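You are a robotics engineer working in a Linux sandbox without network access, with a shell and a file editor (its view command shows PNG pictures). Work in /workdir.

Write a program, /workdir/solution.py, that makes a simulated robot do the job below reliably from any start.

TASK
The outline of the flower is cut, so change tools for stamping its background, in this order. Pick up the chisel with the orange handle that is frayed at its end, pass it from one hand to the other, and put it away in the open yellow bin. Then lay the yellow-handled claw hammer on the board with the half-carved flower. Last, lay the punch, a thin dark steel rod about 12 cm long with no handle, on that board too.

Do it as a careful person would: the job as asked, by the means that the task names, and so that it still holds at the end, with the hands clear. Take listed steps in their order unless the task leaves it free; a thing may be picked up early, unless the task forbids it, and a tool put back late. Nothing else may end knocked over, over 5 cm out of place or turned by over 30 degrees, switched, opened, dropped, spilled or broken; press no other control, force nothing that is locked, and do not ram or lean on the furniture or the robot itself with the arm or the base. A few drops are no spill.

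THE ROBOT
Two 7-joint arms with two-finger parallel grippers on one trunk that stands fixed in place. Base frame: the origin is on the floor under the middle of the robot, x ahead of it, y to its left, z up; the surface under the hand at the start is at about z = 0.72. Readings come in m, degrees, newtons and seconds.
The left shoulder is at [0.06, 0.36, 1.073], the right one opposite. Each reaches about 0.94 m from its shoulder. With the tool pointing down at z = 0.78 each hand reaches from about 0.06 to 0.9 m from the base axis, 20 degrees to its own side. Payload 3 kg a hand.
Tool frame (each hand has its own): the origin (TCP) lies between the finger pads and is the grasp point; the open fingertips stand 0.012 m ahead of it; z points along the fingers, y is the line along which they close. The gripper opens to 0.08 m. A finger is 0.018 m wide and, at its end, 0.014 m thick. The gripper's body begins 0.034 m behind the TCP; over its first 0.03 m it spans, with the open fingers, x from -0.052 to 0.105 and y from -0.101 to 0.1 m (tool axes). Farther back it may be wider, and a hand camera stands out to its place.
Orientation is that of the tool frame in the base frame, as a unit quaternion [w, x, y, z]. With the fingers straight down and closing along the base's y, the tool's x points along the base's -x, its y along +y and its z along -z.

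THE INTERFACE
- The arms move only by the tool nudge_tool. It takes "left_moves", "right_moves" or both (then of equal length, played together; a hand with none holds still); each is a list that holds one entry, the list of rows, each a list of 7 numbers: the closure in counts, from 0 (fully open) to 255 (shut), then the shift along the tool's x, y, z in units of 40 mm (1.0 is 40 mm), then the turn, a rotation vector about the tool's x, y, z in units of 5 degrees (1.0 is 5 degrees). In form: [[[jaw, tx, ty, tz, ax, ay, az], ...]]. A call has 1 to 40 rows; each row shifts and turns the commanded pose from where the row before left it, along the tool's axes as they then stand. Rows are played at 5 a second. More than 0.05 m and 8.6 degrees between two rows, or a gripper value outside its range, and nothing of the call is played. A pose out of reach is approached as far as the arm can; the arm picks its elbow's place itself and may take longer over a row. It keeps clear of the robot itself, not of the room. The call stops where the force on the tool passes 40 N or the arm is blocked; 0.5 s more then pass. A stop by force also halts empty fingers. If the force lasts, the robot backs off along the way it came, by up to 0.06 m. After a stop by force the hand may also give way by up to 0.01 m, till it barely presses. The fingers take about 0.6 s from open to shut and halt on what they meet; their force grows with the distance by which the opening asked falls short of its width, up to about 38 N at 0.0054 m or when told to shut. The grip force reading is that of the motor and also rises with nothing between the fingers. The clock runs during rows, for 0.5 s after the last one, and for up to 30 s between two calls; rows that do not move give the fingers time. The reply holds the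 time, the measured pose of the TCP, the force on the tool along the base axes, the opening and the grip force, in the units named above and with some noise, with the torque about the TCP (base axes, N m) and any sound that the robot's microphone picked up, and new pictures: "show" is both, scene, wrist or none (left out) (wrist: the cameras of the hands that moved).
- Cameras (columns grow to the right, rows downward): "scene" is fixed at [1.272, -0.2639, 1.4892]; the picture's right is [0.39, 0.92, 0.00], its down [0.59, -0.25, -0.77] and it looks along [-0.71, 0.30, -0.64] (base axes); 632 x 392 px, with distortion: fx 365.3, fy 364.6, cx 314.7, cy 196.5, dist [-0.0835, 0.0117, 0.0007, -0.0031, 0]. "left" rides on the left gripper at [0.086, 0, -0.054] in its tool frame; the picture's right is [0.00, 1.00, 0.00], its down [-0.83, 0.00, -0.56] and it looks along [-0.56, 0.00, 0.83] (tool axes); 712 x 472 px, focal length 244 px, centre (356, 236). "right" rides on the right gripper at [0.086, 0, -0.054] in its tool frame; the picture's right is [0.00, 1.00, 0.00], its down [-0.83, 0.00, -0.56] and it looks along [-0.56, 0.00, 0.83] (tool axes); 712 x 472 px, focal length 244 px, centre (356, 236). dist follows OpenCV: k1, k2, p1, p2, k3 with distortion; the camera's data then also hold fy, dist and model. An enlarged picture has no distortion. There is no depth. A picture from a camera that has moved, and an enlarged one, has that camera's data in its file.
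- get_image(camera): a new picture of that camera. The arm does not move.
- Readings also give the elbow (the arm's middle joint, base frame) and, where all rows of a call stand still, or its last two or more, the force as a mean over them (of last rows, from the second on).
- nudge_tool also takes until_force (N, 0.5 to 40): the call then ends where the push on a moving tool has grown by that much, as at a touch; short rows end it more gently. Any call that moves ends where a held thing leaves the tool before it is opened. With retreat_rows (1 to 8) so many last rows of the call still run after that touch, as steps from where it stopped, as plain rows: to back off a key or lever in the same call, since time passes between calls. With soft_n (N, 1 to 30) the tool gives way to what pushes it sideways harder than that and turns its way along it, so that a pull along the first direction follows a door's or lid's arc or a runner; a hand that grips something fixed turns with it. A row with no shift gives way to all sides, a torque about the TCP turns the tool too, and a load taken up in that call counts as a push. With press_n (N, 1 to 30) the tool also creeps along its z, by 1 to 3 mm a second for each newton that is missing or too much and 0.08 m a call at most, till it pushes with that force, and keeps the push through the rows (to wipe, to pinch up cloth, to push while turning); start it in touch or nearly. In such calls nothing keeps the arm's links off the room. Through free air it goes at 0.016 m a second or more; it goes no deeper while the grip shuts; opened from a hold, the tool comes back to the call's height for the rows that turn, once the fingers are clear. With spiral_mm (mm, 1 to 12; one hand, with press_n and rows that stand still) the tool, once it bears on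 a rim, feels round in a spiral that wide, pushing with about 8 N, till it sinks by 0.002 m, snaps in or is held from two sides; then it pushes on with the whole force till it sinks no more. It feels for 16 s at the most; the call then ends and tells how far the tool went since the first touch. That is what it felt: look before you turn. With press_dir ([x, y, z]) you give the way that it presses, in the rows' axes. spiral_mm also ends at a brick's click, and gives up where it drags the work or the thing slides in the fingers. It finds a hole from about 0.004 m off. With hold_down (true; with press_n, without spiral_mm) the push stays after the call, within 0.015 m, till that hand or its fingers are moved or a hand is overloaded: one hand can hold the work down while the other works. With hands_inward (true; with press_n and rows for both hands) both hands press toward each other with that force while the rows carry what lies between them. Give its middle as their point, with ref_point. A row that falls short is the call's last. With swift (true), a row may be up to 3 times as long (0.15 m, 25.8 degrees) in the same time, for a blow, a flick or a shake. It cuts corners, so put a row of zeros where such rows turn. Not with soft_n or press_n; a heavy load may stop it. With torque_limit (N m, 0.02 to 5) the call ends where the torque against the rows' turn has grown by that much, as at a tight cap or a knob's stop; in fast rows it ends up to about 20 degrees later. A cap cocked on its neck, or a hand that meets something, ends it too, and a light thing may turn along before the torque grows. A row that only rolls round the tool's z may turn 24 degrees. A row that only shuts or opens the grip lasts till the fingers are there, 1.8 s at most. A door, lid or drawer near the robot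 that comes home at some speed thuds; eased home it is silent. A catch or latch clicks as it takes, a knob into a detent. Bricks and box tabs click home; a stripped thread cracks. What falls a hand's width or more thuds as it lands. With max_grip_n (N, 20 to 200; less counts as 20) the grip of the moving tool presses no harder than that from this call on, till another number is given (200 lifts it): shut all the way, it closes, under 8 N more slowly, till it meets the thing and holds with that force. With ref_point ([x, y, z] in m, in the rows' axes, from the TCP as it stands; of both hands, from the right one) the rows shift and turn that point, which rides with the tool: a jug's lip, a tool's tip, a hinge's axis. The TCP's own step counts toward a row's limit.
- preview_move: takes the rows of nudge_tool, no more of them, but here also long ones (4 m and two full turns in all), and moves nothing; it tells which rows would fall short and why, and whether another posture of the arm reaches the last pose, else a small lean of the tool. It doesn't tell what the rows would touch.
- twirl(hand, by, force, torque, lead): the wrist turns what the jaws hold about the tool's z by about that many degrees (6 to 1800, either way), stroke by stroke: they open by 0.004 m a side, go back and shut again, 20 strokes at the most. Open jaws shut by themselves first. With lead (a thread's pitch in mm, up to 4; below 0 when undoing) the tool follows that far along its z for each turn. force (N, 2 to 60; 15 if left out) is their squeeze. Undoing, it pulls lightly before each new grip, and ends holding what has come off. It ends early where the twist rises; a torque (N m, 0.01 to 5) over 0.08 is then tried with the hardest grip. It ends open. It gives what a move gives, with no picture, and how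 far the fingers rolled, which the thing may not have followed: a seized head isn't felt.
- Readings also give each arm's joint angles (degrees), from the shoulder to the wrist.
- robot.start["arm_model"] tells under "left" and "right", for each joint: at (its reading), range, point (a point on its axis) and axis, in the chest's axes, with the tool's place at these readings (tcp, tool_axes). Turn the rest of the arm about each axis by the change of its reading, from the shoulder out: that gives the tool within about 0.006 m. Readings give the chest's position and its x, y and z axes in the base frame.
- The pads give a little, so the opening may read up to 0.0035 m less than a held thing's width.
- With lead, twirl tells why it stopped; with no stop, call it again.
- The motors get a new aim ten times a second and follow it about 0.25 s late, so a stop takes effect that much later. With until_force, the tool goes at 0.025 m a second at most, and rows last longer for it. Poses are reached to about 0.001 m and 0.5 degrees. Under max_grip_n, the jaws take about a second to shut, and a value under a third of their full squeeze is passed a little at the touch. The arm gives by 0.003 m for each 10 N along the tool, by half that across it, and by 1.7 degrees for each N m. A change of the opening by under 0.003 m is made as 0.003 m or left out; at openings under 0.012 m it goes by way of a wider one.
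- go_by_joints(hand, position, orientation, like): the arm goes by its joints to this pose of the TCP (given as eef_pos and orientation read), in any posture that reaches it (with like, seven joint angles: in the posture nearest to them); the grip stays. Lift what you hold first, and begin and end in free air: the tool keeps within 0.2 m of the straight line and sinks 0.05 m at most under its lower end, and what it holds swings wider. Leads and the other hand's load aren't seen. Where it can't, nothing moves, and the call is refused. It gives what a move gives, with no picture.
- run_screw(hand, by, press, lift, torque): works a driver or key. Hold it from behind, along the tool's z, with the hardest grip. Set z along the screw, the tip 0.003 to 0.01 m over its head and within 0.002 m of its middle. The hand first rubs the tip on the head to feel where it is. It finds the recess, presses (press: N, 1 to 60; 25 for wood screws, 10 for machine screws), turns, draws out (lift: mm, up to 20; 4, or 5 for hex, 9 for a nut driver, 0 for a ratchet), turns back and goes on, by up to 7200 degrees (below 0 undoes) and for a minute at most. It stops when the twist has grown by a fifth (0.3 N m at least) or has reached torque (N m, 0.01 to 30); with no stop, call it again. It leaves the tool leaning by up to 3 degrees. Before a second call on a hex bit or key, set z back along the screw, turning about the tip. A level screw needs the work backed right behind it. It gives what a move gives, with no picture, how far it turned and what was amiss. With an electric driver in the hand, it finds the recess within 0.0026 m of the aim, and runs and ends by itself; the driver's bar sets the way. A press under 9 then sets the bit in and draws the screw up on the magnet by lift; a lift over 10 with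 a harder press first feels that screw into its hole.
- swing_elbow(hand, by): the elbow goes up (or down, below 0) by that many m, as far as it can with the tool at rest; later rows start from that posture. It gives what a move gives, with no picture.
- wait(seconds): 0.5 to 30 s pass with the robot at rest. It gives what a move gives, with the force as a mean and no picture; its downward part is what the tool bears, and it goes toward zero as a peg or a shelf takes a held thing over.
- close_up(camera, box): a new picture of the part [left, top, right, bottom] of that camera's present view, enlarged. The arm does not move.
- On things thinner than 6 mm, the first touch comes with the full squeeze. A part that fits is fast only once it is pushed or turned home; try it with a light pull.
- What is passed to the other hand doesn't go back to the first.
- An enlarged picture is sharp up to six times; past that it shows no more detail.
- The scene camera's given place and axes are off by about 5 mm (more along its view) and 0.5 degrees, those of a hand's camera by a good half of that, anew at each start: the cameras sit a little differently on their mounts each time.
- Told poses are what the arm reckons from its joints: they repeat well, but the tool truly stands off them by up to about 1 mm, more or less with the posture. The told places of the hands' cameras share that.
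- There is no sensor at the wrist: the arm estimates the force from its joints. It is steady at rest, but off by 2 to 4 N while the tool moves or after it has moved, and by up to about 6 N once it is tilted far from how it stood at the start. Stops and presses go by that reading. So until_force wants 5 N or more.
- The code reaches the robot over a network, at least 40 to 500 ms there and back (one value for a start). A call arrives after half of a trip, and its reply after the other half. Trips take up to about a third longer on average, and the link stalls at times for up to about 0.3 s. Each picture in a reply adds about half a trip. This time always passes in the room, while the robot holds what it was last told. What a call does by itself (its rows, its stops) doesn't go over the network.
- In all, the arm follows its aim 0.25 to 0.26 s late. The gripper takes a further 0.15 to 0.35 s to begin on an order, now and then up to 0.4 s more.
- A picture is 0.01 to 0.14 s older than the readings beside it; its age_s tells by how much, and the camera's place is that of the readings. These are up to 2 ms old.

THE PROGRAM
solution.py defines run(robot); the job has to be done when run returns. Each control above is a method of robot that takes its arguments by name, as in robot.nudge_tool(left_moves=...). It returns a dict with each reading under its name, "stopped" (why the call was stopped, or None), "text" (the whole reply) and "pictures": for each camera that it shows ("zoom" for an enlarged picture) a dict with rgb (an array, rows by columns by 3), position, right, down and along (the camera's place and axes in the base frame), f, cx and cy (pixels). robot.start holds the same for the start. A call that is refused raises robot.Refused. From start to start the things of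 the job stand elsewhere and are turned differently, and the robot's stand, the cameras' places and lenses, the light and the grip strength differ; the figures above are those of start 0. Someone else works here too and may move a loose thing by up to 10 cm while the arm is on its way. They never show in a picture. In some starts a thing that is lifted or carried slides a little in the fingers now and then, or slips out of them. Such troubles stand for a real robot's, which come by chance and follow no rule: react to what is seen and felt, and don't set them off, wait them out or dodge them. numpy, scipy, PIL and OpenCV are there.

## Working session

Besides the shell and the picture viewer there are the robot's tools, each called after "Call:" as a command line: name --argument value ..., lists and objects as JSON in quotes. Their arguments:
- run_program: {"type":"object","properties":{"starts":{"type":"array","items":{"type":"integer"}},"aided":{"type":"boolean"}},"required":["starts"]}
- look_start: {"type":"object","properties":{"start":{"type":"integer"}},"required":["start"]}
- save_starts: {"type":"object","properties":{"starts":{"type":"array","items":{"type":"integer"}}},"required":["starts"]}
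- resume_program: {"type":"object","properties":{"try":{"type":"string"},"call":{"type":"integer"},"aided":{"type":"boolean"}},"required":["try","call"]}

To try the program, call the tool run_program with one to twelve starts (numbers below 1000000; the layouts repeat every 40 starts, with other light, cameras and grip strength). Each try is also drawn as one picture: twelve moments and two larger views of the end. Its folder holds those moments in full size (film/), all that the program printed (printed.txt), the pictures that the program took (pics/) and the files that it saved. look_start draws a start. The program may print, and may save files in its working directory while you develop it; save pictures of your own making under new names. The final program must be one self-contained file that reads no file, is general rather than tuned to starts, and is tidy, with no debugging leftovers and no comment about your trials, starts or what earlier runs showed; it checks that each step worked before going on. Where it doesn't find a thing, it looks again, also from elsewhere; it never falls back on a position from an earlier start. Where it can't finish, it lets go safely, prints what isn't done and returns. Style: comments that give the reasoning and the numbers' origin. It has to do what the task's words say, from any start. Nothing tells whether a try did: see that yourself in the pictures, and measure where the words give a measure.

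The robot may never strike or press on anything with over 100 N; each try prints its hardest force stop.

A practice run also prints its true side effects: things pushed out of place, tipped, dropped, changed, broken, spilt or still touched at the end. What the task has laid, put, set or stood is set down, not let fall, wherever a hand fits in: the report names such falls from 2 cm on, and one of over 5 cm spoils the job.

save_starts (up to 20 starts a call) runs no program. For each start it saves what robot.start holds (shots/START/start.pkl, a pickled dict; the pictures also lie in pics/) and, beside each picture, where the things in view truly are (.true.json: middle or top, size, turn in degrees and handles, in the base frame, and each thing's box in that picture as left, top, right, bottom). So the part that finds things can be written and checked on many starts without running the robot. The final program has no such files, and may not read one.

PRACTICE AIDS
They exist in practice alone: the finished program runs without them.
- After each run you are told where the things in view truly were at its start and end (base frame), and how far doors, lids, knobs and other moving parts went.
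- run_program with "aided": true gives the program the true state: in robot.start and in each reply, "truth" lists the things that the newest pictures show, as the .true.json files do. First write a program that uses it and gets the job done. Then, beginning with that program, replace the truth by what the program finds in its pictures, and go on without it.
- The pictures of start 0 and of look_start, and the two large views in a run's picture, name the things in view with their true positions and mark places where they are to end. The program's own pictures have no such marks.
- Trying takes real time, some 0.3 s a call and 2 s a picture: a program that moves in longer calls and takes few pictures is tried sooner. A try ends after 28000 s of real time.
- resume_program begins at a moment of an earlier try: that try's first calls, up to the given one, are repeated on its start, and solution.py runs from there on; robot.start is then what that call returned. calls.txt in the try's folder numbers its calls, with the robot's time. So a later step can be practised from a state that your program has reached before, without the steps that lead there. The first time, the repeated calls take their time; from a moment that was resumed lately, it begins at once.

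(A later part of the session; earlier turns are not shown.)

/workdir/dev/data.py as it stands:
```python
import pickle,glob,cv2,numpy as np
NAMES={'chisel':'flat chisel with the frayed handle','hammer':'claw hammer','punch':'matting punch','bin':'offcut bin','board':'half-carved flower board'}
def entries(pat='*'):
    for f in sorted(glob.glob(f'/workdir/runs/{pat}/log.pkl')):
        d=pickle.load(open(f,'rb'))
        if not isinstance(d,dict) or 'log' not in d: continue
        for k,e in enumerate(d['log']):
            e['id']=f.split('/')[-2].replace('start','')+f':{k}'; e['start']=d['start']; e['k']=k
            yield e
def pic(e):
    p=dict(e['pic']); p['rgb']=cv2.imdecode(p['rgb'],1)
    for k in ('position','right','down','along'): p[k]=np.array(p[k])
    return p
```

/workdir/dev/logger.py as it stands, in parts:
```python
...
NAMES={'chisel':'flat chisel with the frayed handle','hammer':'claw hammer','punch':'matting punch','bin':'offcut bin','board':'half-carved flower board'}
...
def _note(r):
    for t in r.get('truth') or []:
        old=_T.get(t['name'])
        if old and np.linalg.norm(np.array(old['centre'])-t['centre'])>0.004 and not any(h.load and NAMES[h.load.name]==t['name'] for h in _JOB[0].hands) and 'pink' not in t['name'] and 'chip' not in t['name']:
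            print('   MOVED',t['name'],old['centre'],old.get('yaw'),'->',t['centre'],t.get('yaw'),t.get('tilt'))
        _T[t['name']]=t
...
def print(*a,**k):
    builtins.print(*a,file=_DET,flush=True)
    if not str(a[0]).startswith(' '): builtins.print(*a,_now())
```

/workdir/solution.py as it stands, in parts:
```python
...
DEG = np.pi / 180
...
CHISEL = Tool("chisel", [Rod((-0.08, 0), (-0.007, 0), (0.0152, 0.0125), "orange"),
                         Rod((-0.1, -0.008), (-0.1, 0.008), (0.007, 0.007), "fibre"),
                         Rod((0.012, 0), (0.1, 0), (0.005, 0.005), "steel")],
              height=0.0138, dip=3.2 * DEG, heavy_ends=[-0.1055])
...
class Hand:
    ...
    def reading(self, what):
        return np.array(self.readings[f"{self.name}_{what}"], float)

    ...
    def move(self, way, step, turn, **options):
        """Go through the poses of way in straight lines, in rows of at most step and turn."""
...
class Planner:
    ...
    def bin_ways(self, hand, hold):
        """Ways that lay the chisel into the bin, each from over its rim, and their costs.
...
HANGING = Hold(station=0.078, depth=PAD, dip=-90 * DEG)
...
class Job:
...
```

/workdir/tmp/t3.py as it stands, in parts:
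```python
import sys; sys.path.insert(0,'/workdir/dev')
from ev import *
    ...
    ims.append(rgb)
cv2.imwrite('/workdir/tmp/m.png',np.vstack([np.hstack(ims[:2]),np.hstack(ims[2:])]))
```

```bash
cd /workdir; for s in 57 62 51; do echo "=== $s"; grep -v "tool_fits" runs/019_start$s/detail.txt | head -32 | cut -c1-190; done
```

```text
=== 57
  find_box bin [0.573 0.31  2.859] err [ 1.5 -3.4 -0.2] t=8 pic 3
  find_box board [ 0.403 -0.08   1.46 ] err [-7.9 -3.6 -1.4] t=8 pic 3
  approach chisel right [ 0.582 -0.313  0.739] yaw 100 pitch 15 st -0.04 open 0.051 cost 1.5 t=44 pic 4
  confirm chisel OK s0.68 shown 1.00 d [-0.9 -1. ] -0.7 err [-0.5  0.  -0.4] t=44 pic 5
  confirm chisel OK s0.67 shown 0.84 d [ 3.9 -1.2] 0.9 err [ 3.4 -1.2  0.5] t=46 pic 6
  feel right False dz 0.0005 z 0.7394 F [-1.4  0.4  0.6] {'creep': 0.005} t=50 pic 6
  shut right 0.0287 t=52 pic 6
   inhand right chisel off [ 0.  0. -0.] tilt 7 exp 3 w 0.0287 t=53
  station_by_butt -0.040 -> -0.036 t=53 pic 7
   inhand right chisel off [-0.     0.     0.001] tilt 87 exp 90 w 0.0286 t=67
  station_by_butt -0.036 -> -0.035 t=67 pic 8
  feel left False dz 0.0005 z 1.0014 F [ 0.8 -0.4  1.5] {} t=71 pic 8
  shut left 0.0035 t=73 pic 8
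   inhand left chisel off [-0.002 -0.001 -0.   ] tilt 91 exp 90 w 0.0034 t=84
  find_box bin [0.578 0.309 2.867] err [-3.5 -4.6  0.3] t=84 pic 9
  feel left True dz 0.0208 z 0.9103 F [0.2 0.1 3.8] {'creep': 0.04} t=96 pic 9
  feel left True dz 0.0289 z 0.9096 F [ 0.5 -0.1 -0.1] {'force': 14} t=107 pic 9
  feel left True dz 0.0880 z 0.9016 F [-0.4 -0.7  2. ] {'force': 12, 'creep': 0.006} t=109 pic 9
Once more: the chisel met something on its way into the bin.
Once more: the chisel slipped out of the fingers.
   MOVED flat chisel with the frayed handle [0.511, 0.31, 0.978] 95.0 -> [0.504, 0.275, 0.818] -113.0 68
Once more: the chisel is nowhere to be seen.
Once more: the chisel is nowhere to be seen.
Once more: the chisel is nowhere to be seen.
  approach chisel left [0.414 0.692 0.735] yaw 108 pitch 5 st 0.078 open 0.038 cost 2.2 t=439 pic 77
  confirm chisel NO s0.25 shown 0.25 d [-86.8   0.3] -2.4 err [-206.  -162.1 -151.9] t=439 pic 78
Once more: the chisel is no longer where it was.
Once more: no hand can take the chisel.
Once more: the chisel is nowhere to be seen.
Not done: putting the chisel into the bin, laying the hammer, laying the punch.
real 1240 cpu 215 t=579
=== 62
  find_box bin [0.358 0.17  1.032] err [-3.2 15.1 -3.9] t=9 pic 3
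  find_box board [ 0.394 -0.337  1.412] err [-3.4  2.3 -0.1] t=9 pic 3
  approach chisel right [ 0.584 -0.416  0.739] yaw 101 pitch 15 st -0.04 open 0.051 cost 1.6 t=42 pic 4
  confirm chisel OK s0.73 shown 1.00 d [ 3.4 -3.7] 0.1 err [ 1.3 -1.5 -0.1] t=42 pic 5
  confirm chisel OK s0.76 shown 0.88 d [2.  0.1] 0.3 err [ 3.3 -1.3  0.2] t=44 pic 6
  feel right False dz -0.0007 z 0.7382 F [ 0.5 -2.4 -1.3] {'creep': 0.005} t=49 pic 6
  shut right 0.0288 t=50 pic 6
   inhand right chisel off [ 0.002 -0.    -0.001] tilt 14 exp 3 w 0.0288 t=52
  station_by_butt -0.040 -> -0.036 t=52 pic 7
   inhand right chisel off [-0. -0.  0.] tilt 89 exp 90 w 0.0286 t=67
  station_by_butt -0.036 -> -0.036 t=67 pic 8
  feel left False dz 0.0005 z 1.0014 F [2.1 0.1 0.1] {} t=71 pic 8
  shut left 0.0053 t=73 pic 8
Once more: the chisel slipped out of the fingers.
   MOVED flat chisel with the frayed handle [0.54, -0.18, 0.92] 79.0 -> [0.366, 0.259, 0.812] 105.0 54
   MOVED offcut bin [0.373, 0.166, 0.783] 153.0 -> [0.371, 0.16, 0.783] 153.0 0
Once more: the chisel is nowhere to be seen.
  approach hammer right [ 0.62  -0.03   0.737] yaw 192 pitch 8 st -0.08 open 0.051 cost 1.2 t=245 pic 33
  confirm hammer OK s0.72 shown 0.54 d [0.8 3.3] -1.0 err [ 1.9  3.7 -0.8] t=245 pic 34
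  confirm hammer OK s0.72 shown 0.49 d [1.1 0.6] -0.2 err [ 3.   4.3 -0.9] t=246 pic 35
  feel right False dz 0.0001 z 0.7371 F [-0.7 -2.3  0.4] {'creep': 0.005} t=251 pic 35
  shut right 0.0277 t=253 pic 35
Once more: the hammer slipped out of the fingers.
  approach hammer right [ 0.62  -0.022  0.737] yaw 190 pitch 8 st -0.08 open 0.051 cost 1.1 t=264 pic 36
  confirm hammer OK s0.72 shown 0.54 d [0.3 0.9] -1.8 err [ 1.2  3.  -1. ] t=264 pic 37
  confirm hammer OK s0.71 shown 0.49 d [ 1.  -0.1] 0.1 err [ 2.3  2.9 -1. ] t=266 pic 38
  feel right False dz 0.0002 z 0.7372 F [-1.2 -1.4  0.8] {'creep': 0.005} t=270 pic 38
  shut right 0.0277 t=272 pic 38
   inhand right hammer off [-0.01  -0.006 -0.037] tilt 37 exp 0 w 0.0277 t=279
  find_box board None  t=279 pic 39
  feel right True dz 0.0425 z 0.7625 F [-0.1 -1.  -5.9] {'force': 12, 'creep': 0.049} t=286 pic 39
   MOVED claw hammer [0.405, -0.307, 0.88] -11.0 -> [0.403, -0.322, 0.752] -9.0 1
=== 51
  find_box bin [ 0.531  0.248 -0.02 ] err [ 2.1  6.1 -0.2] t=9 pic 3
  find_box board [ 0.525 -0.264  1.268] err [-4.8  4.6 -0.3] t=9 pic 3
  approach chisel right [ 0.737 -0.416  0.739] yaw 101 pitch 15 st -0.04 open 0.051 cost 1.4 t=46 pic 4
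  confirm chisel OK s0.71 shown 1.00 d [ 8.8 -0.4] -0.3 err [ 5.7 -2.2  0.9] t=46 pic 5
  confirm chisel OK s0.76 shown 0.88 d [-2.1  0.4] -1.1 err [ 3.6 -1.8 -0.3] t=48 pic 6
  feel right False dz -0.0000 z 0.7389 F [-1.4  1.2 -1.1] {'creep': 0.005} t=53 pic 6
  shut right 0.0286 t=54 pic 6
   inhand right chisel off [0.005 0.001 0.001] tilt 14 exp 3 w 0.0286 t=56
  station_by_butt -0.040 -> -0.044 t=56 pic 7
   inhand right chisel off [0.016 0.    0.006] tilt 85 exp 90 w 0.0283 t=70
  station_by_butt -0.044 -> -0.030 t=70 pic 8
  feel left False dz 0.0000 z 0.9879 F [0.  0.1 0. ] {} t=75 pic 8
  shut left 0.005 t=77 pic 8
   inhand left chisel off [-0.001 -0.001  0.003] tilt 91 exp 90 w 0.0032 t=86
  find_box bin [ 0.523  0.243 -0.017] err [-5.8  1.3  0. ] t=86 pic 9
Once more: the chisel slipped out of the fingers.
   MOVED flat chisel with the frayed handle [0.591, 0.23, 0.974] -82.0 -> [0.58, 0.231, 0.83] 99.0 90
Once more: the chisel is nowhere to be seen.
   MOVED flat chisel with the frayed handle [0.58, 0.231, 0.83] 99.0 -> [0.522, 0.188, 0.736] -6.0 144
   MOVED flat chisel with the frayed handle [0.522, 0.188, 0.736] -6.0 -> [0.524, 0.197, 0.736] -10.0 171
  approach hammer right [ 0.782 -0.024  0.737] yaw 191 pitch 8 st -0.068 open 0.051 cost 1.3 t=217 pic 31
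  confirm hammer OK s0.73 shown 0.66 d [-3.8  1.4] 0.8 err [-2.3  4.6  0.1] t=217 pic 32
  confirm hammer OK s0.77 shown 0.51 d [ 4.3 -1. ] -0.7 err [ 2.   3.5 -0.6] t=218 pic 33
  feel right False dz 0.0001 z 0.7371 F [ 0.5  0.4 -0.1] {'creep': 0.005} t=223 pic 33
  shut right 0.0277 t=225 pic 33
Once more: the hammer slipped out of the fingers.
   MOVED claw hammer [0.847, -0.009, 0.734] 102.0 -> [0.847, -0.004, 0.734] 102.0 1
  approach hammer right [ 0.768 -0.024  0.737] yaw 193 pitch 0 st -0.08 open 0.051 cost 1.2 t=237 pic 34
  confirm hammer OK s0.65 shown 0.63 d [2.3 0.4] 0.3 err [1.3 3.4 0.9] t=237 pic 35
  confirm hammer OK s0.80 shown 0.46 d [-0.4 -0.5] -0.3 err [0.9 2.9 0.6] t=238 pic 36
  feel right False dz 0.0002 z 0.7372 F [-1.9  0.9  0. ] {'creep': 0.005} t=243 pic 36
  shut right 0.0276 t=245 pic 36
```

View /workdir/runs/019_start57/film.png

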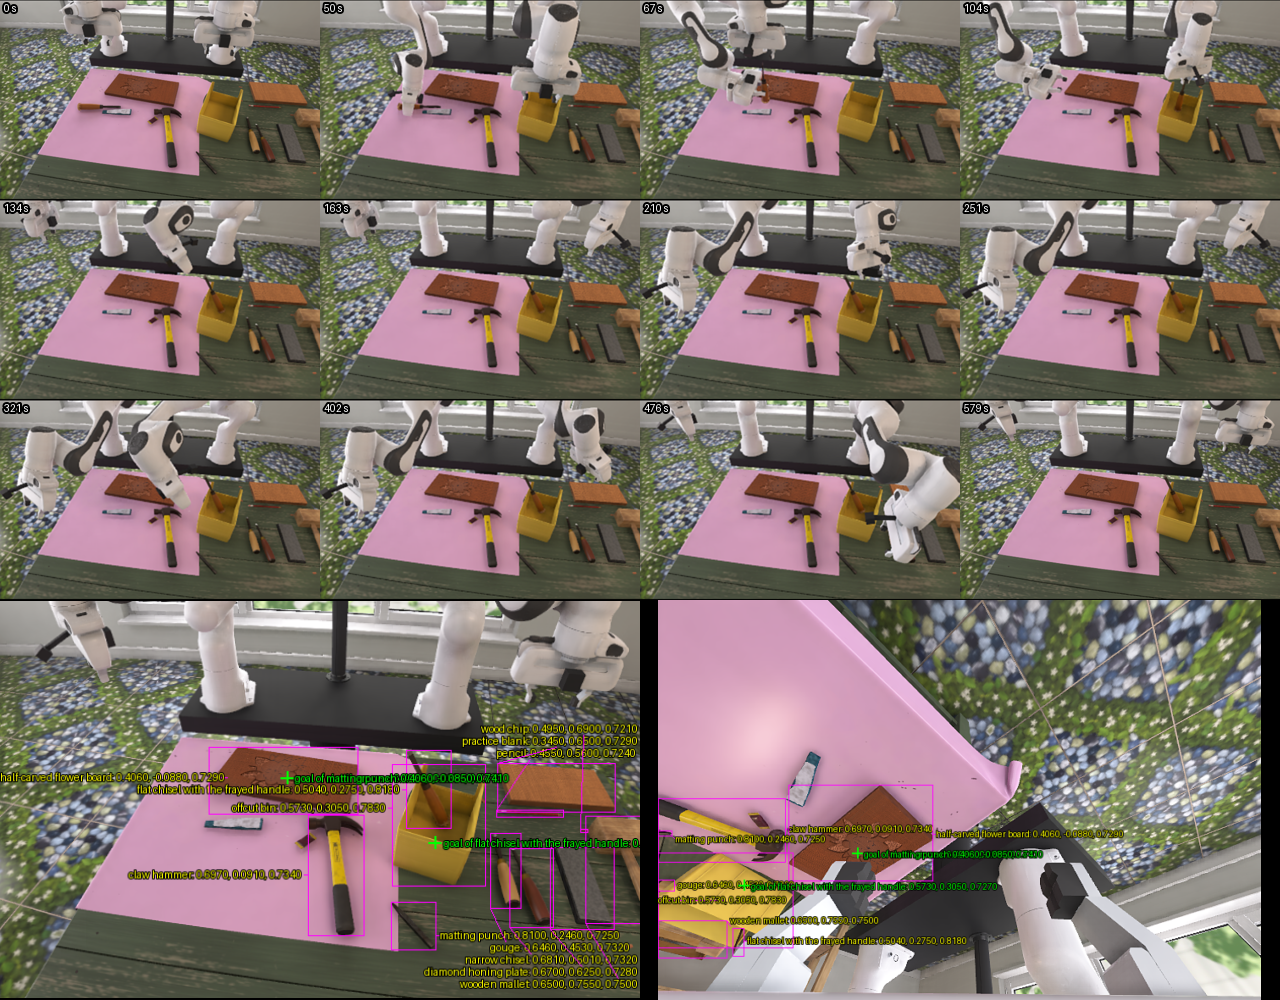

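```bash
cd /workdir && for s in 58 61 59; do echo "=== $s"; grep -v "tool_fits [hp]" runs/019_start$s/detail.txt | sed -n 7,42p | cut -c1-170; done; python3 - <<'EOF'
import sys; sys.path.insert(0,'/workdir/dev')
from data import *
ims=[]
for run,k in (('57',10),('58',8),('58',10),('59',10),('61',15),('61',16),('62',9),('62',10),('51',10)):
    E=list(entries('019_start'+run)); k=min(k,len(E)-1)
    im=pic(E[k])['rgb'][:,:,::-1].copy(); cv2.putText(im,f"{run}:{k} {E[k]['why']}",(5,18),0,0.55,(255,255,255),2); ims.append(im)
cv2.imwrite('/workdir/tmp/m.png',np.vstack([np.hstack(ims[i:i+3]) for i in range(0,9,3)]))
EOF
```

```text
=== 58
  tool_fits chisel [ 0.722 -0.329] s0.76 f0.90 | [ 0.702 -0.221] s0.26 f-0.00 err [-3.2  4.1 -0. ] t=39 pic 4
  approach chisel right [ 0.729 -0.367  0.739] yaw 100 pitch 15 st -0.04 open 0.051 cost 2.4 t=46 pic 4
  confirm chisel OK s0.70 shown 1.00 d [ 3.4 -6.8] 0.4 err [ 0.1 -2.6  0.4] t=46 pic 5
  confirm chisel OK s0.79 shown 0.88 d [0.1 0.1] -0.2 err [ 0.2 -2.5  0.1] t=48 pic 6
  feel right False dz 0.0007 z 0.7396 F [ 1.7 -0.9 -0.1] {'creep': 0.005} t=52 pic 6
  shut right 0.0292 t=53 pic 6
   inhand right chisel off [0.    0.001 0.001] tilt 11 exp 3 w 0.0292 t=55
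  station_by_butt -0.040 -> -0.046 t=55 pic 7
Once more: the chisel slipped out of the fingers.
   MOVED flat chisel with the frayed handle [0.728, -0.325, 0.823] 101.0 -> [0.594, -0.152, 0.734] 89.0 171
  tool_fits chisel [ 0.596 -0.155] s0.72 f0.80 | [ 0.54  -0.113] s0.24 f-0.07 err [-3.  -2.1  0. ] t=66 pic 8
  approach chisel right [ 0.595 -0.194  0.739] yaw 89 pitch 15 st -0.04 open 0.051 cost 5.7 t=72 pic 8
  confirm chisel OK s0.65 shown 1.00 d [ 0.3 -0.1] -0.7 err [-2.6 -2.2 -0.7] t=72 pic 9
  confirm chisel OK s0.66 shown 0.88 d [ 0.5 -0.6] 1.9 err [-2.2 -2.9  1.2] t=73 pic 10
  feel right True dz 0.0121 z 0.7510 F [ 0.4 -1.  -0.2] {'creep': 0.005} t=76 pic 10
Once more: the fingers came down on something by the chisel.
  tool_fits chisel [ 0.595 -0.156] s0.80 f0.71 | [ 0.449 -0.064] s0.24 f0.08 err [-4.2 -1.4  0.1] t=80 pic 11
  approach chisel left [ 0.595 -0.195  0.739] yaw 79 pitch 25 st -0.04 open 0.055 cost 5.5 t=92 pic 11
  confirm chisel OK s0.64 shown 0.91 d [8.1 1.9] 0.2 err [3.9 0.5 0.2] t=92 pic 12
  confirm chisel OK s0.53 shown 0.78 d [-0.4  0.5] 2.6 err [3.5 1.  2.8] t=94 pic 13
  feel left True dz 0.0139 z 0.7527 F [ 0.7 -1.5 -2.1] {'creep': 0.005} t=96 pic 13
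Once more: the fingers came down on something by the chisel.
  tool_fits chisel [ 0.595 -0.157] s0.79 f0.75 | [ 0.489 -0.064] s0.26 f-0.14 err [-4.9 -0.8 -0.7] t=105 pic 14
  approach chisel right [ 0.594 -0.196  0.739] yaw 78 pitch 25 st -0.04 open 0.055 cost 5.6 t=110 pic 14
  confirm chisel OK s0.73 shown 0.94 d [ 2.6 -0.2] 0.7 err [-2.3 -1.1 -0. ] t=110 pic 15
  confirm chisel OK s0.71 shown 0.78 d [ 0.2 -0.5] 0.3 err [-2.1 -1.6  0.2] t=112 pic 16
  feel right True dz 0.0132 z 0.7520 F [0.7 0.3 0.8] {'creep': 0.005} t=114 pic 16
Once more: the fingers came down on something by the chisel.
  tool_fits chisel [ 0.595 -0.156] s0.78 f0.72 | [ 0.368 -0.505] s0.23 fnan err [-3.8 -1.3 -0. ] t=118 pic 17
  approach chisel right [ 0.595 -0.196  0.739] yaw 79 pitch 5 st -0.04 open 0.055 cost 5.5 t=124 pic 17
  confirm chisel OK s0.66 shown 1.00 d [1.  0.5] -0.6 err [-2.8 -0.9 -0.6] t=124 pic 18
  confirm chisel OK s0.62 shown 1.00 d [-0.4 -1.1] 0.2 err [-3.2 -1.9 -0.4] t=125 pic 19
  feel right True dz 0.0108 z 0.7498 F [ 1.  -1.7 -0.5] {'creep': 0.005} t=128 pic 19
Once more: the fingers came down on something by the chisel.
  tool_fits chisel [ 0.595 -0.156] s0.79 f0.73 | [ 0.49  -0.064] s0.27 f-0.01 err [-4.3 -1.2  0. ] t=132 pic 20
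  approach chisel right [ 0.594 -0.205  0.739] yaw 109 pitch 15 st -0.05 open 0.062 cost 6.0 t=137 pic 20
=== 61
  tool_fits chisel [ 0.778 -0.376] s0.80 f0.87 | [ 0.526 -0.291] s0.25 fnan err [-1.7 -1.2  0.4] t=38 pic 4
  approach chisel right [ 0.785 -0.415  0.739] yaw 100 pitch 15 st -0.04 open 0.051 cost 1.5 t=46 pic 4
  confirm chisel OK s0.75 shown 1.00 d [ 2.8 -0.1] -0.4 err [ 1.1 -1.3 -0. ] t=46 pic 5
  confirm chisel OK s0.71 shown 0.88 d [1.7 0.6] 0.1 err [ 2.8 -0.7  0.1] t=47 pic 6
  feel right False dz -0.0007 z 0.7382 F [ 0.1 -0.8  1. ] {'creep': 0.005} t=51 pic 6
  shut right 0.0287 t=53 pic 6
   inhand right chisel off [ 0.002  0.001 -0.001] tilt 8 exp 3 w 0.0287 t=54
  station_by_butt -0.040 -> -0.036 t=54 pic 7
Once more: the chisel slipped out of the fingers.
   MOVED flat chisel with the frayed handle [0.775, -0.375, 0.825] 101.0 -> [0.576, -0.046, 0.75] 80.0 124
  tool_fits chisel [ 0.577 -0.039] s0.53 f0.66 | [ 0.478 -0.035] s0.22 fnan err [7.  0.4 1.1] t=68 pic 8
  tool_fits chisel [ 0.575 -0.051] s0.65 f0.79 | [ 0.577 -0.25 ] s0.28 f0.12 err [-4.9 -0.1 -0.3] t=71 pic 9
  approach chisel right [ 0.568 -0.089  0.757] yaw 80 pitch 15 st -0.04 open 0.051 cost 4.4 t=77 pic 9
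  confirm chisel OK s0.53 shown 1.00 d [9.8 0.3] -0.3 err [ 4.9  0.2 -0.6] t=77 pic 10
  confirm chisel OK s0.54 shown 0.88 d [-4.1 -0.9] -0.1 err [ 0.8 -0.7 -0.7] t=78 pic 11
  feel right False dz -0.0008 z 0.7561 F [0.6 0.7 0.9] {'creep': 0.005} t=82 pic 11
  shut right 0.0286 t=84 pic 11
   inhand right chisel off [ 0.004 -0.     0.002] tilt 123 exp 3 w 0.0286 t=85
  station_by_butt -0.040 -> -0.042 t=85 pic 12
   inhand right chisel off [0.006 0.001 0.002] tilt 90 exp 90 w 0.0286 t=97
  station_by_butt -0.042 -> -0.032 t=97 pic 13
  feel left False dz -0.0001 z 0.9910 F [-1.1  0.6  0.9] {} t=100 pic 13
  shut left 0.0118 t=102 pic 13
Once more: the chisel slipped out of the fingers.
   MOVED flat chisel with the frayed handle [0.539, -0.179, 0.914] 103.0 -> [0.728, -0.017, 0.752] 24.0 176
  tool_fits chisel [ 0.736 -0.016] s0.66 f0.49 | [ 0.569 -0.299] s0.23 fnan err [ 7.9 -2.4  1.6] t=118 pic 14
  tool_fits chisel [ 0.728 -0.013] s0.61 f0.60 | [ 0.666 -0.266] s0.25 fnan err [1.8 3.8 1. ] t=122 pic 15
Once more: no hand can take the chisel.
  tool_fits chisel [ 0.729 -0.014] s0.61 f0.63 | [ 0.638 -0.049] s0.29 f0.27 err [2.1 2.7 1.3] t=125 pic 16
Once more: no hand can take the chisel.
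  tool_fits chisel [ 0.729 -0.013] s0.62 f0.61 | [ 0.572 -0.23 ] s0.22 f0.25 err [2.5 2.9 1.2] t=128 pic 17
Once more: no hand can take the chisel.
  tool_fits chisel [ 0.729 -0.013] s0.61 f0.58 | [ 0.678 -0.152] s0.22 f-0.01 err [2.4 3.4 1.1] t=131 pic 18
Once more: no hand can take the chisel.
  tool_fits chisel [ 0.726 -0.014] s0.56 f0.51 | [0.729 0.345] s0.26 f-0.00 err [-0.5  3.1  1.1] t=134 pic 19
Once more: no hand can take the chisel.
=== 59
  tool_fits chisel [ 0.727 -0.327] s0.78 f0.87 | [ 0.703 -0.219] s0.32 f-0.00 err [-1.3  1.5  0. ] t=39 pic 4
  approach chisel right [ 0.734 -0.365  0.739] yaw 101 pitch 15 st -0.04 open 0.051 cost 1.4 t=46 pic 4
  confirm chisel OK s0.71 shown 1.00 d [ 1.8 -1.4] -0.3 err [ 0.5  0.2 -0.3] t=46 pic 5
  confirm chisel OK s0.75 shown 0.88 d [-0.4  0.2] -0.5 err [ 0.1  0.4 -0.8] t=48 pic 6
  feel right False dz -0.0001 z 0.7388 F [-0.2 -0.5  0.3] {'creep': 0.005} t=52 pic 6
  shut right 0.0289 t=54 pic 6
   inhand right chisel off [ 0.001  0.    -0.001] tilt 14 exp 3 w 0.0289 t=55
  station_by_butt -0.040 -> -0.037 t=55 pic 7
   inhand right chisel off [-0.001  0.    -0.   ] tilt 90 exp 90 w 0.0289 t=70
  station_by_butt -0.037 -> -0.034 t=70 pic 8
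  feel left False dz 0.0006 z 0.9991 F [-0.9  0.9  1.2] {} t=73 pic 8
  shut left 0.0058 t=75 pic 8
   inhand left chisel off [ 0.001 -0.001 -0.003] tilt 91 exp 90 w 0.0034 t=89
  find_box bin [0.511 0.23  3.609] err [-4.7  0.6 -0.2] t=89 pic 9
  feel left True dz 0.0178 z 0.9073 F [-1.1  0.2 -0.2] {'creep': 0.04} t=101 pic 9
  feel left False dz 0.0001 z 0.8785 F [-0.6  1.3 -0.3] {'force': 14} t=107 pic 9
  feel left False dz -0.0000 z 0.8138 F [-0.8 -0.4  1.8] {'force': 12, 'creep': 0.006} t=112 pic 9
   MOVED flat chisel with the frayed handle [0.457, 0.179, 0.979] 105.0 -> [0.502, 0.243, 0.736] 39.0 163
  tool_fits chisel [0.499 0.243] s0.27 f0.54 | [0.431 0.19 ] s0.23 f0.40 err [-2.3  2.4 -1.7] t=119 pic 10
  tool_fits chisel [0.432 0.189] s0.29 f0.47 | [0.505 0.247] s0.26 f0.39 err [ -88.6    2.  -177.1] t=127 pic 11
  tool_fits chisel [0.502 0.236] s0.29 f0.56 | [0.431 0.172] s0.24 f0.49 err [-4.5 -5.8  4.8] t=130 pic 12
  tool_fits chisel [0.496 0.242] s0.28 f0.56 | [0.367 0.106] s0.24 fnan err [-5.4  2.5 -7.6] t=135 pic 13
  tool_fits chisel [0.909 0.407] s0.30 f0.30 | [0.499 0.234] s0.24 fnan err [ 419.7 -128.3  -36.2] t=140 pic 14
  tool_fits chisel [0.495 0.226] s0.30 f0.34 | [0.564 0.173] s0.26 f-0.02 err [-16.7  -8.7  -5.5] t=150 pic 15
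  tool_fits chisel [ 0.445 -0.256] s0.22 f0.32 | [ 0.573 -0.271] s0.21 f0.12 err [-358.8 -352.2 -127.4] t=154 pic 16
  tool_fits chisel [0.665 0.727] s0.24 fnan | [0.717 0.617] s0.22 fnan err [430.9 273.5  99. ] t=158 pic 17
  tool_fits chisel [0.825 0.447] s0.29 f0.31 | [0.373 0.126] s0.28 fnan err [379.7 -44.4 145.6] t=162 pic 18
  tool_fits chisel [0.878 0.544] s0.25 f-0.02 | [0.823 0.548] s0.23 f-0.01 err [481.3  -2.3 142.2] t=170 pic 19
  tool_fits chisel [0.781 0.403] s0.31 f0.32 | [0.901 0.405] s0.26 f0.31 err [317.7 -51.6 141.4] t=175 pic 20
  tool_fits chisel [ 0.449 -0.226] s0.20 f-0.02 | [ 0.355 -0.208] s0.20 fnan err [-336.2 -331.4   94.2] t=184 pic 21
  tool_fits chisel [0.785 0.402] s0.36 f0.41 | [0.837 0.45 ] s0.28 f0.28 err [320.3 -54.9 141.8] t=190 pic 22
Once more: the chisel is not in the bin.
  tool_fits chisel [0.783 0.402] s0.34 f0.32 | [0.902 0.414] s0.25 f0.22 err [318.  -53.1 142.1] t=198 pic 23
  tool_fits chisel [0.714 0.547] s0.32 fnan | [0.792 0.243] s0.30 f-0.01 err [355.6 102.7 -41.7] t=202 pic 24
  tool_fits chisel [0.432 0.177] s0.31 f0.50 | [0.942 0.411] s0.28 fnan err [-96.3  -7.2 179.8] t=205 pic 25
  approach hammer left [0.773 0.018 0.737] yaw 4 pitch -8 st -0.08 open 0.054 cost 1.2 t=216 pic 26
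```

View /workdir/tmp/m.png

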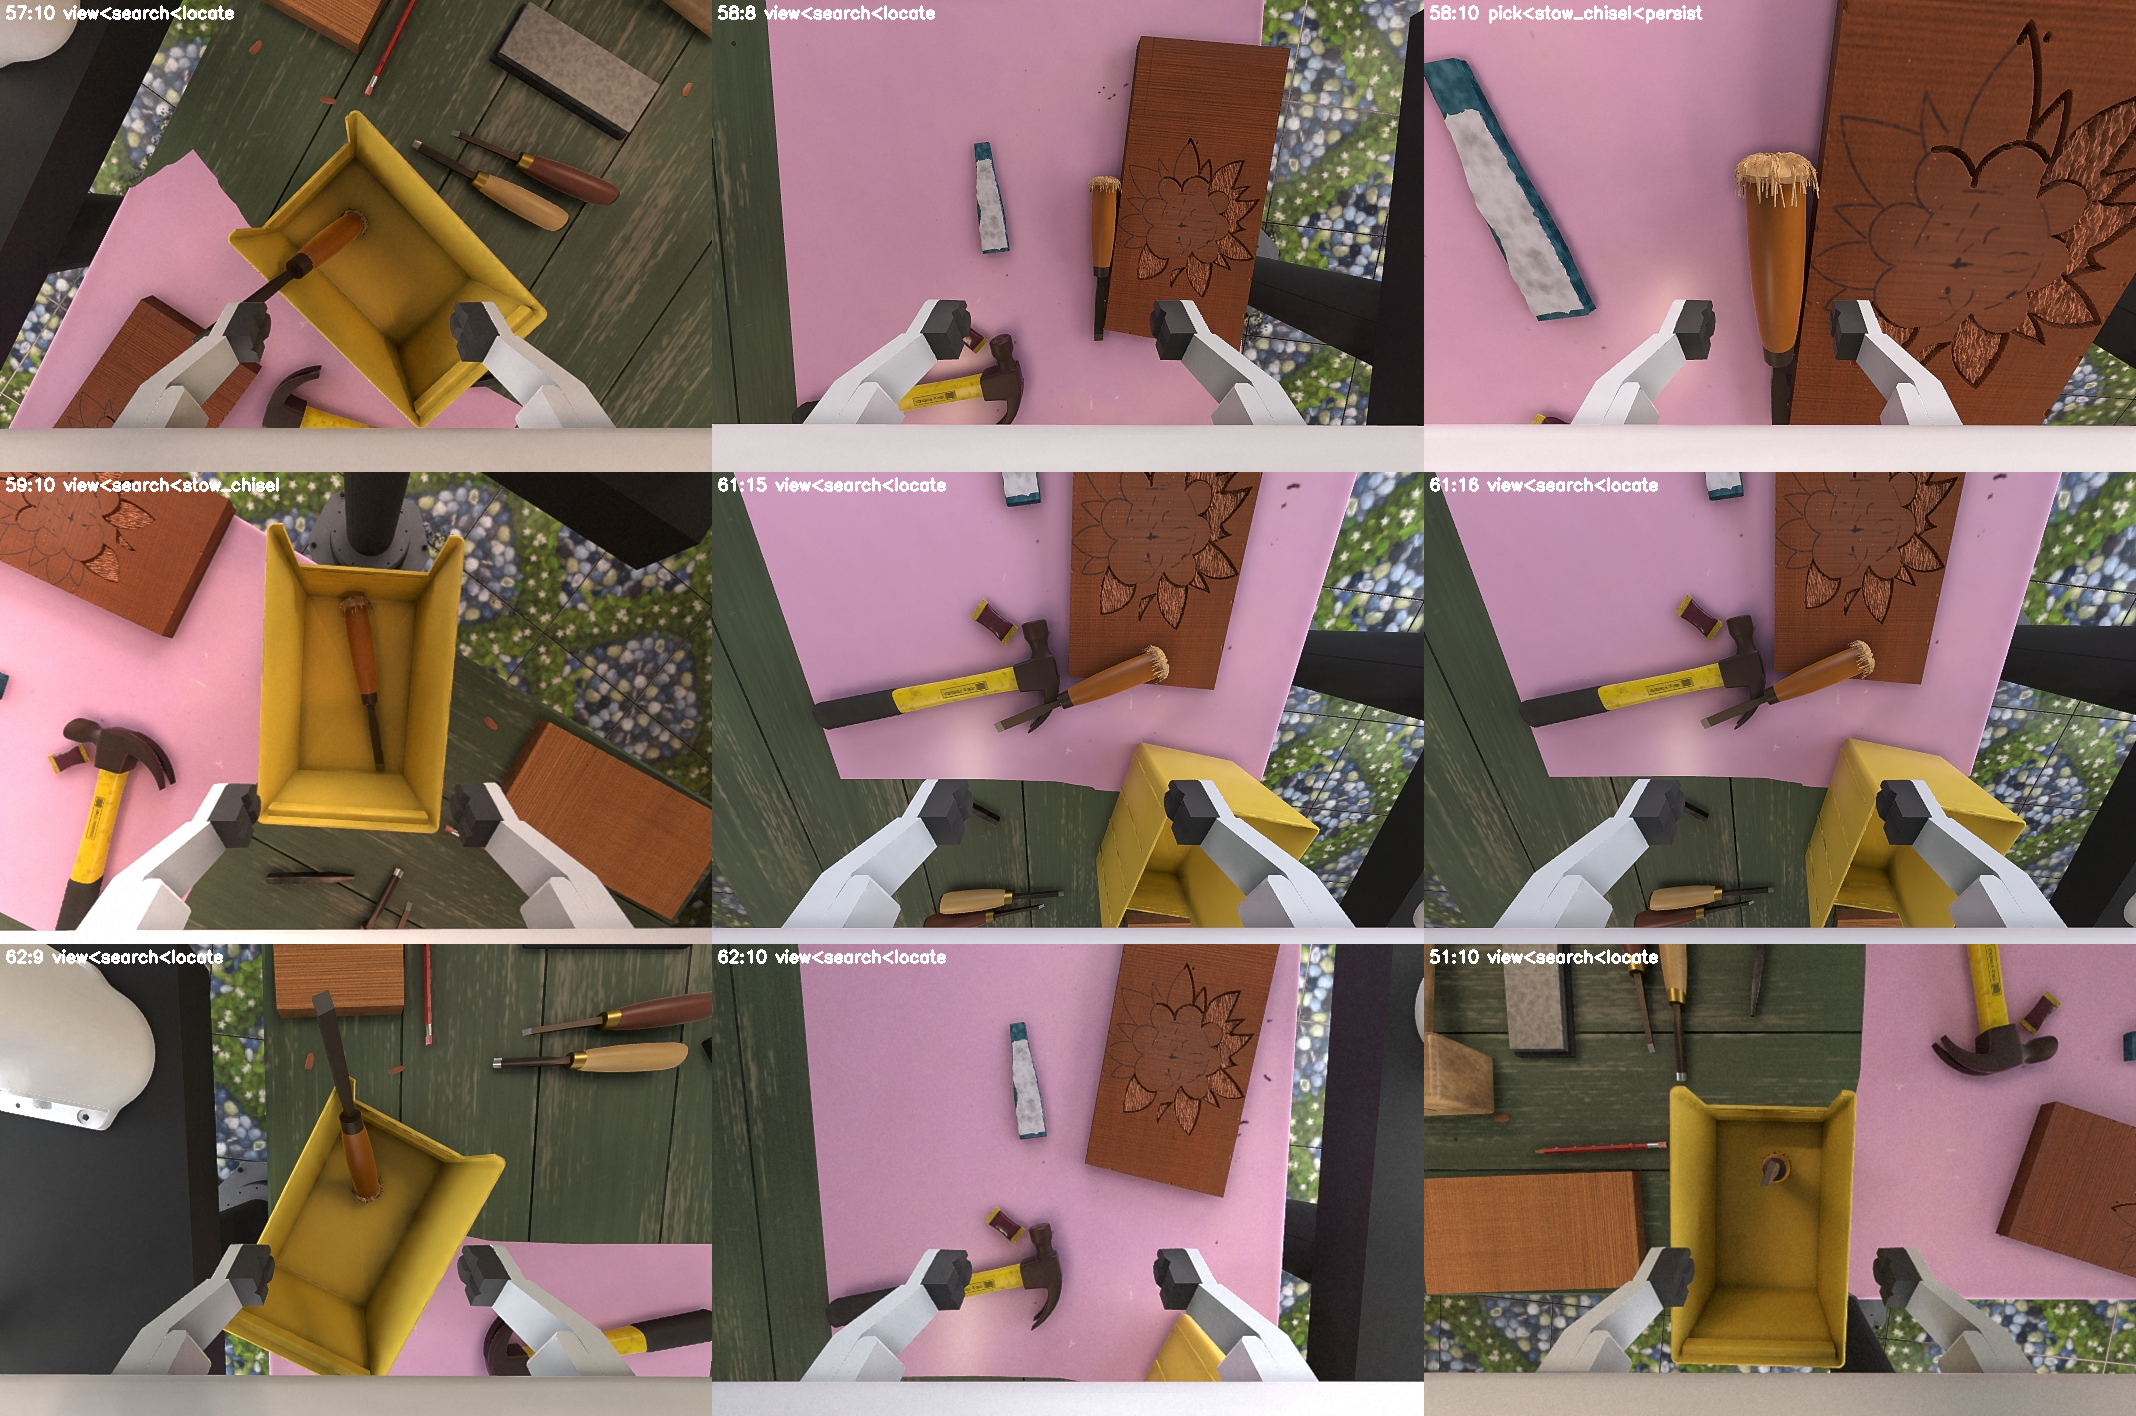

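```bash
cd /workdir && sed -n 30,52p runs/019_start57/calls.txt; grep -h "^  feel.*force': 14\|^  feel.*'creep': 0.04}\|^  feel.*'creep': 0.006" runs/01[89]*/detail.txt runs/018*/printed.txt | cut -c1-120; ls runs/019_start57/film
```

```text
30 84.5 s nudge_tool
31 84.5 s get_image
32 86.0 s nudge_tool
33 91.8 s nudge_tool
34 95.6 s nudge_tool
35 104.2 s nudge_tool
36 107.2 s nudge_tool
37 109.4 s nudge_tool
38 111.3 s nudge_tool
39 115.8 s nudge_tool
40 117.6 s nudge_tool
41 119.2 s nudge_tool
42 119.2 s get_image
43 122.7 s nudge_tool
44 122.7 s get_image
45 126.7 s nudge_tool
46 126.7 s get_image
47 131.3 s nudge_tool
48 133.6 s nudge_tool
49 133.7 s get_image
50 138.4 s nudge_tool
51 138.5 s get_image
52 143.4 s nudge_tool
  feel left True dz 0.0181 z 0.9076 F [ 0.7 -0.7 -0.4] {'creep': 0.04} t=100 pic 9
  feel left False dz -0.0001 z 0.8785 F [-3.2 -0.9 -0.7] {'force': 14} t=106 pic 9
  feel left False dz -0.0003 z 0.8136 F [ 1.2 -4.1  0.1] {'force': 12, 'creep': 0.006} t=112 pic 9
  feel left True dz 0.0202 z 0.9097 F [ 1.8  0.5 -1.1] {'creep': 0.04} t=96 pic 9
  feel left False dz 0.0007 z 0.8809 F [ 0.8  2.8 -1.8] {'force': 14} t=102 pic 9
  feel left False dz -0.0003 z 0.8138 F [ 1.2 -0.1  0.1] {'force': 12, 'creep': 0.006} t=107 pic 9
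  feel left True dz 0.0250 z 0.9145 F [-1.2 -0.1 -1.3] {'creep': 0.04} t=99 pic 9
  feel left False dz -0.0001 z 0.8838 F [ 0.4  0.4 -2.8] {'force': 14} t=106 pic 9
  feel left False dz -0.0005 z 0.8133 F [-0.1  0.4  0.8] {'force': 12, 'creep': 0.006} t=112 pic 9
  feel left True dz 0.0145 z 0.9040 F [ 1.1  0.2 -0.5] {'creep': 0.04} t=99 pic 9
  feel left False dz -0.0003 z 0.8756 F [ 1.9 -0.7 -0.7] {'force': 14} t=106 pic 9
  feel left False dz -0.0002 z 0.8136 F [ 1.2 -0.6  1.3] {'force': 12, 'creep': 0.006} t=111 pic 9
  feel left True dz 0.0218 z 0.9113 F [-1.8  0.6  0.3] {'creep': 0.04} t=109 pic 9
  feel left False dz 0.0001 z 0.8815 F [-0.8 -0.7 -3.7] {'force': 14} t=116 pic 9
  feel left False dz -0.0002 z 0.8138 F [-0.8 -1.1  1.7] {'force': 12, 'creep': 0.006} t=121 pic 9
  feel left True dz 0.0208 z 0.9103 F [0.2 0.1 3.8] {'creep': 0.04} t=96 pic 9
  feel left True dz 0.0289 z 0.9096 F [ 0.5 -0.1 -0.1] {'force': 14} t=107 pic 9
  feel left True dz 0.0880 z 0.9016 F [-0.4 -0.7  2. ] {'force': 12, 'creep': 0.006} t=109 pic 9
  feel left True dz 0.0178 z 0.9073 F [-1.1  0.2 -0.2] {'creep': 0.04} t=101 pic 9
  feel left False dz 0.0001 z 0.8785 F [-0.6  1.3 -0.3] {'force': 14} t=107 pic 9
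  feel left False dz -0.0000 z 0.8138 F [-0.8 -0.4  1.8] {'force': 12, 'creep': 0.006} t=112 pic 9
  feel left True dz 0.0226 z 0.9121 F [ 0.2 -1.4  1. ] {'creep': 0.04} t=128 pic 12
  feel left False dz -0.0008 z 0.8813 F [2.4 1.1 0. ] {'force': 14} t=136 pic 12
  feel left False dz 0.0003 z 0.8139 F [2.2 0.4 0.7] {'force': 12, 'creep': 0.006} t=141 pic 12
  feel left True dz 0.0300 z 0.9195 F [1.3 1.6 0.8] {'creep': 0.04} t=91 pic 9
  feel left False dz -0.0001 z 0.8876 F [ 0.4 -0.2 -3.4] {'force': 14} t=98 pic 9
  feel left False dz 0.0000 z 0.8135 F [1.8 0.8 1.3] {'force': 12, 'creep': 0.006} t=104 pic 9
00_0s.png
01_50s.png
02_67s.png
03_104s.png
04_134s.png
05_163s.png
06_210s.png
07_251s.png
08_321s.png
09_402s.png
10_476s.png
11_579s.png
```

```bash
cd /workdir && cat > dev/exp.sh <<'EOF'
#!/bin/bash
# exp.sh file : logging build with _run() replaced by the experiment
cd /workdir
cat src/[0-6]*.py dev/logger.py $1 > solution.py
python3 -m py_compile solution.py && wc -l solution.py
EOF
cat > tmp/x1.py <<'EOF'

def _run(robot):
    job=Job(robot); h=job.hands[0]; job.plan.bin=np.array([0.578,0.309,2.867]); job.plan.board=np.array([0.403,-0.08,1.46])
    h.opening=0.0; h.load=CHISEL; h.hold=HANGING
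    ways,c=job.plan.bin_ways(h,h.hold); i=np.abs(ways[:,1]-h.pose).sum(1).argmin(); way=ways[i]
    print(h.pose,np.degrees(h.q)); print(way)
    for a,b in zip(way[1:-2],way[2:-1]):
        for p in np.linspace(a,b,3)[1:]:
            st=h.move([p],0.02,4*DEG,until_force=14); r=robot.get_image(camera='left'); _note(r); t=_T[NAMES['chisel']]
            print(h.pose,h.reading('force'),h.width,t['centre'],t['tilt'],st and st[:100],np.degrees(h.q).round())
EOF
dev/exp.sh tmp/x1.py
```

```text
1587 solution.py
```

Call:
resume_program --try "019_start57" --call 34 --aided true

```text
start 57: the program ran to its end; ended at 107 s after 16 calls; force stops 0; side effects: chisel is still touched; picture: runs/020_start57/film.png
truly, at the start (base frame, m): flat chisel with the frayed handle middle [0.576, -0.275, 0.734], turned 100.0 degrees; offcut bin middle [0.573, 0.306, 0.783], turned -106.0 degrees; claw hammer middle [0.697, 0.091, 0.734], turned 102.0 degrees; half-carved flower board middle [0.406, -0.088, 0.729], turned -95.0 degrees; matting punch middle [0.81, 0.246, 0.725], turned -138.0 degrees; folded sanding pad middle [0.588, -0.169, 0.724]; pink table cover middle [0.492, -0.175, 0.699], its own corners [[0.868, -0.453, 0.595], [0.868, 0.22, 0.72], [0.247, 0.208, 0.595], [0.213, -0.487, 0.561]], 76% lying open; gouge middle [0.646, 0.453, 0.732], turned -179.0 degrees; wrapped sweet middle [0.621, 0.002, 0.726], turned 140.0 degrees; wood chip middle [0.42, 0.445, 0.721], turned -161.0 degrees
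truly, at the end (base frame, m): flat chisel with the frayed handle middle [0.577, 0.308, 0.819], turned 1.0 degrees; offcut bin middle [0.573, 0.306, 0.783], turned -106.0 degrees; claw hammer middle [0.697, 0.091, 0.734], turned 102.0 degrees; half-carved flower board middle [0.406, -0.088, 0.729], turned -95.0 degrees; matting punch middle [0.81, 0.246, 0.725], turned -138.0 degrees; folded sanding pad middle [0.588, -0.169, 0.724]; gouge middle [0.646, 0.453, 0.732], turned -179.0 degrees; pink table cover middle [0.492, -0.175, 0.699], its own corners [[0.868, -0.453, 0.595], [0.868, 0.22, 0.72], [0.247, 0.208, 0.595], [0.213, -0.486, 0.56]], 76% lying open; narrow chisel middle [0.681, 0.501, 0.732], turned -174.0 degrees; wrapped sweet middle [0.621, 0.002, 0.726], turned 140.0 degrees; wood chip middle [0.42, 0.445, 0.721], turned -161.0 degrees; pencil middle [0.455, 0.56, 0.724], turned 93.0 degrees; diamond honing plate middle [0.67, 0.625, 0.728], turned -180.0 degrees; wood chip middle [0.31, 0.455, 0.721], turned -105.0 degrees; wood chip middle [0.495, 0.69, 0.721], turned 95.0 degrees; wood chip middle [0.81, 0.685, 0.721], turned 102.0 degrees
[0.513 0.31  0.91  0.006 0.002] [ 10.4   0.3  -4.  145.5  -0.1  34.3   6.9] t=96
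[[ 0.513  0.309  1.056  0.005  0.   ]
 [ 0.513  0.309  0.914  0.005  0.   ]
 [ 0.544  0.309  0.914  0.005  0.175]
 [ 0.574  0.309  0.909  0.005  0.349]
 [ 0.602  0.309  0.897  0.005  0.524]
 [ 0.627  0.309  0.881  0.005  0.698]
 [ 0.649  0.309  0.814  0.005 -0.022]] t=96
[0.527 0.308 0.914 0.002 0.088] [ 0.3 -0.4  1. ] 0.0034 [0.522, 0.307, 0.834] 91 None [ 10.   4.  -4. 139.   2.  42.   5.] t=97
[0.544 0.309 0.915 0.006 0.17 ] [ 0.9 -0.8 -0.7] 0.0034 [0.532, 0.307, 0.835] 91 None [ 10.   8.  -4. 132.   2.  50.   4.] t=99
[0.559 0.309 0.911 0.006 0.261] [ 1.1 -0.8 -1.4] 0.0034 [0.54, 0.308, 0.833] 91 None [  9.  13.  -4. 125.   3.  57.   4.] t=100
[0.574 0.309 0.909 0.006 0.348] [ 0.5 -0.3 -0.2] 0.0034 [0.548, 0.308, 0.832] 91 None [  9.  18.  -4. 118.   3.  64.   3.] t=102
[0.588 0.309 0.902 0.002 0.441] [ 0.2 -0.3 -0.2] 0.0034 [0.555, 0.308, 0.829] 91 None [  8.  24.  -4. 110.   4.  72.   3.] t=103
[0.602 0.309 0.898 0.005 0.52 ] [ 0.1 -1.7  0.6] 0.0034 [0.564, 0.307, 0.827] 91 None [  8.  29.  -4. 102.   4.  79.   2.] t=104
[0.615 0.309 0.888 0.004 0.609] [ 0.8 -0.8  0.5] 0.0034 [0.57, 0.307, 0.821] 91 None [ 7. 36. -4. 93.  4. 87.  2.] t=106
[0.627 0.309 0.881 0.003 0.702] [ 1.8 -0.8 -0.2] 0.0034 [0.577, 0.308, 0.819] 91 None [ 7. 42. -3. 83.  4. 95.  2.] t=107
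real 34 cpu 1 t=107 t=107
```

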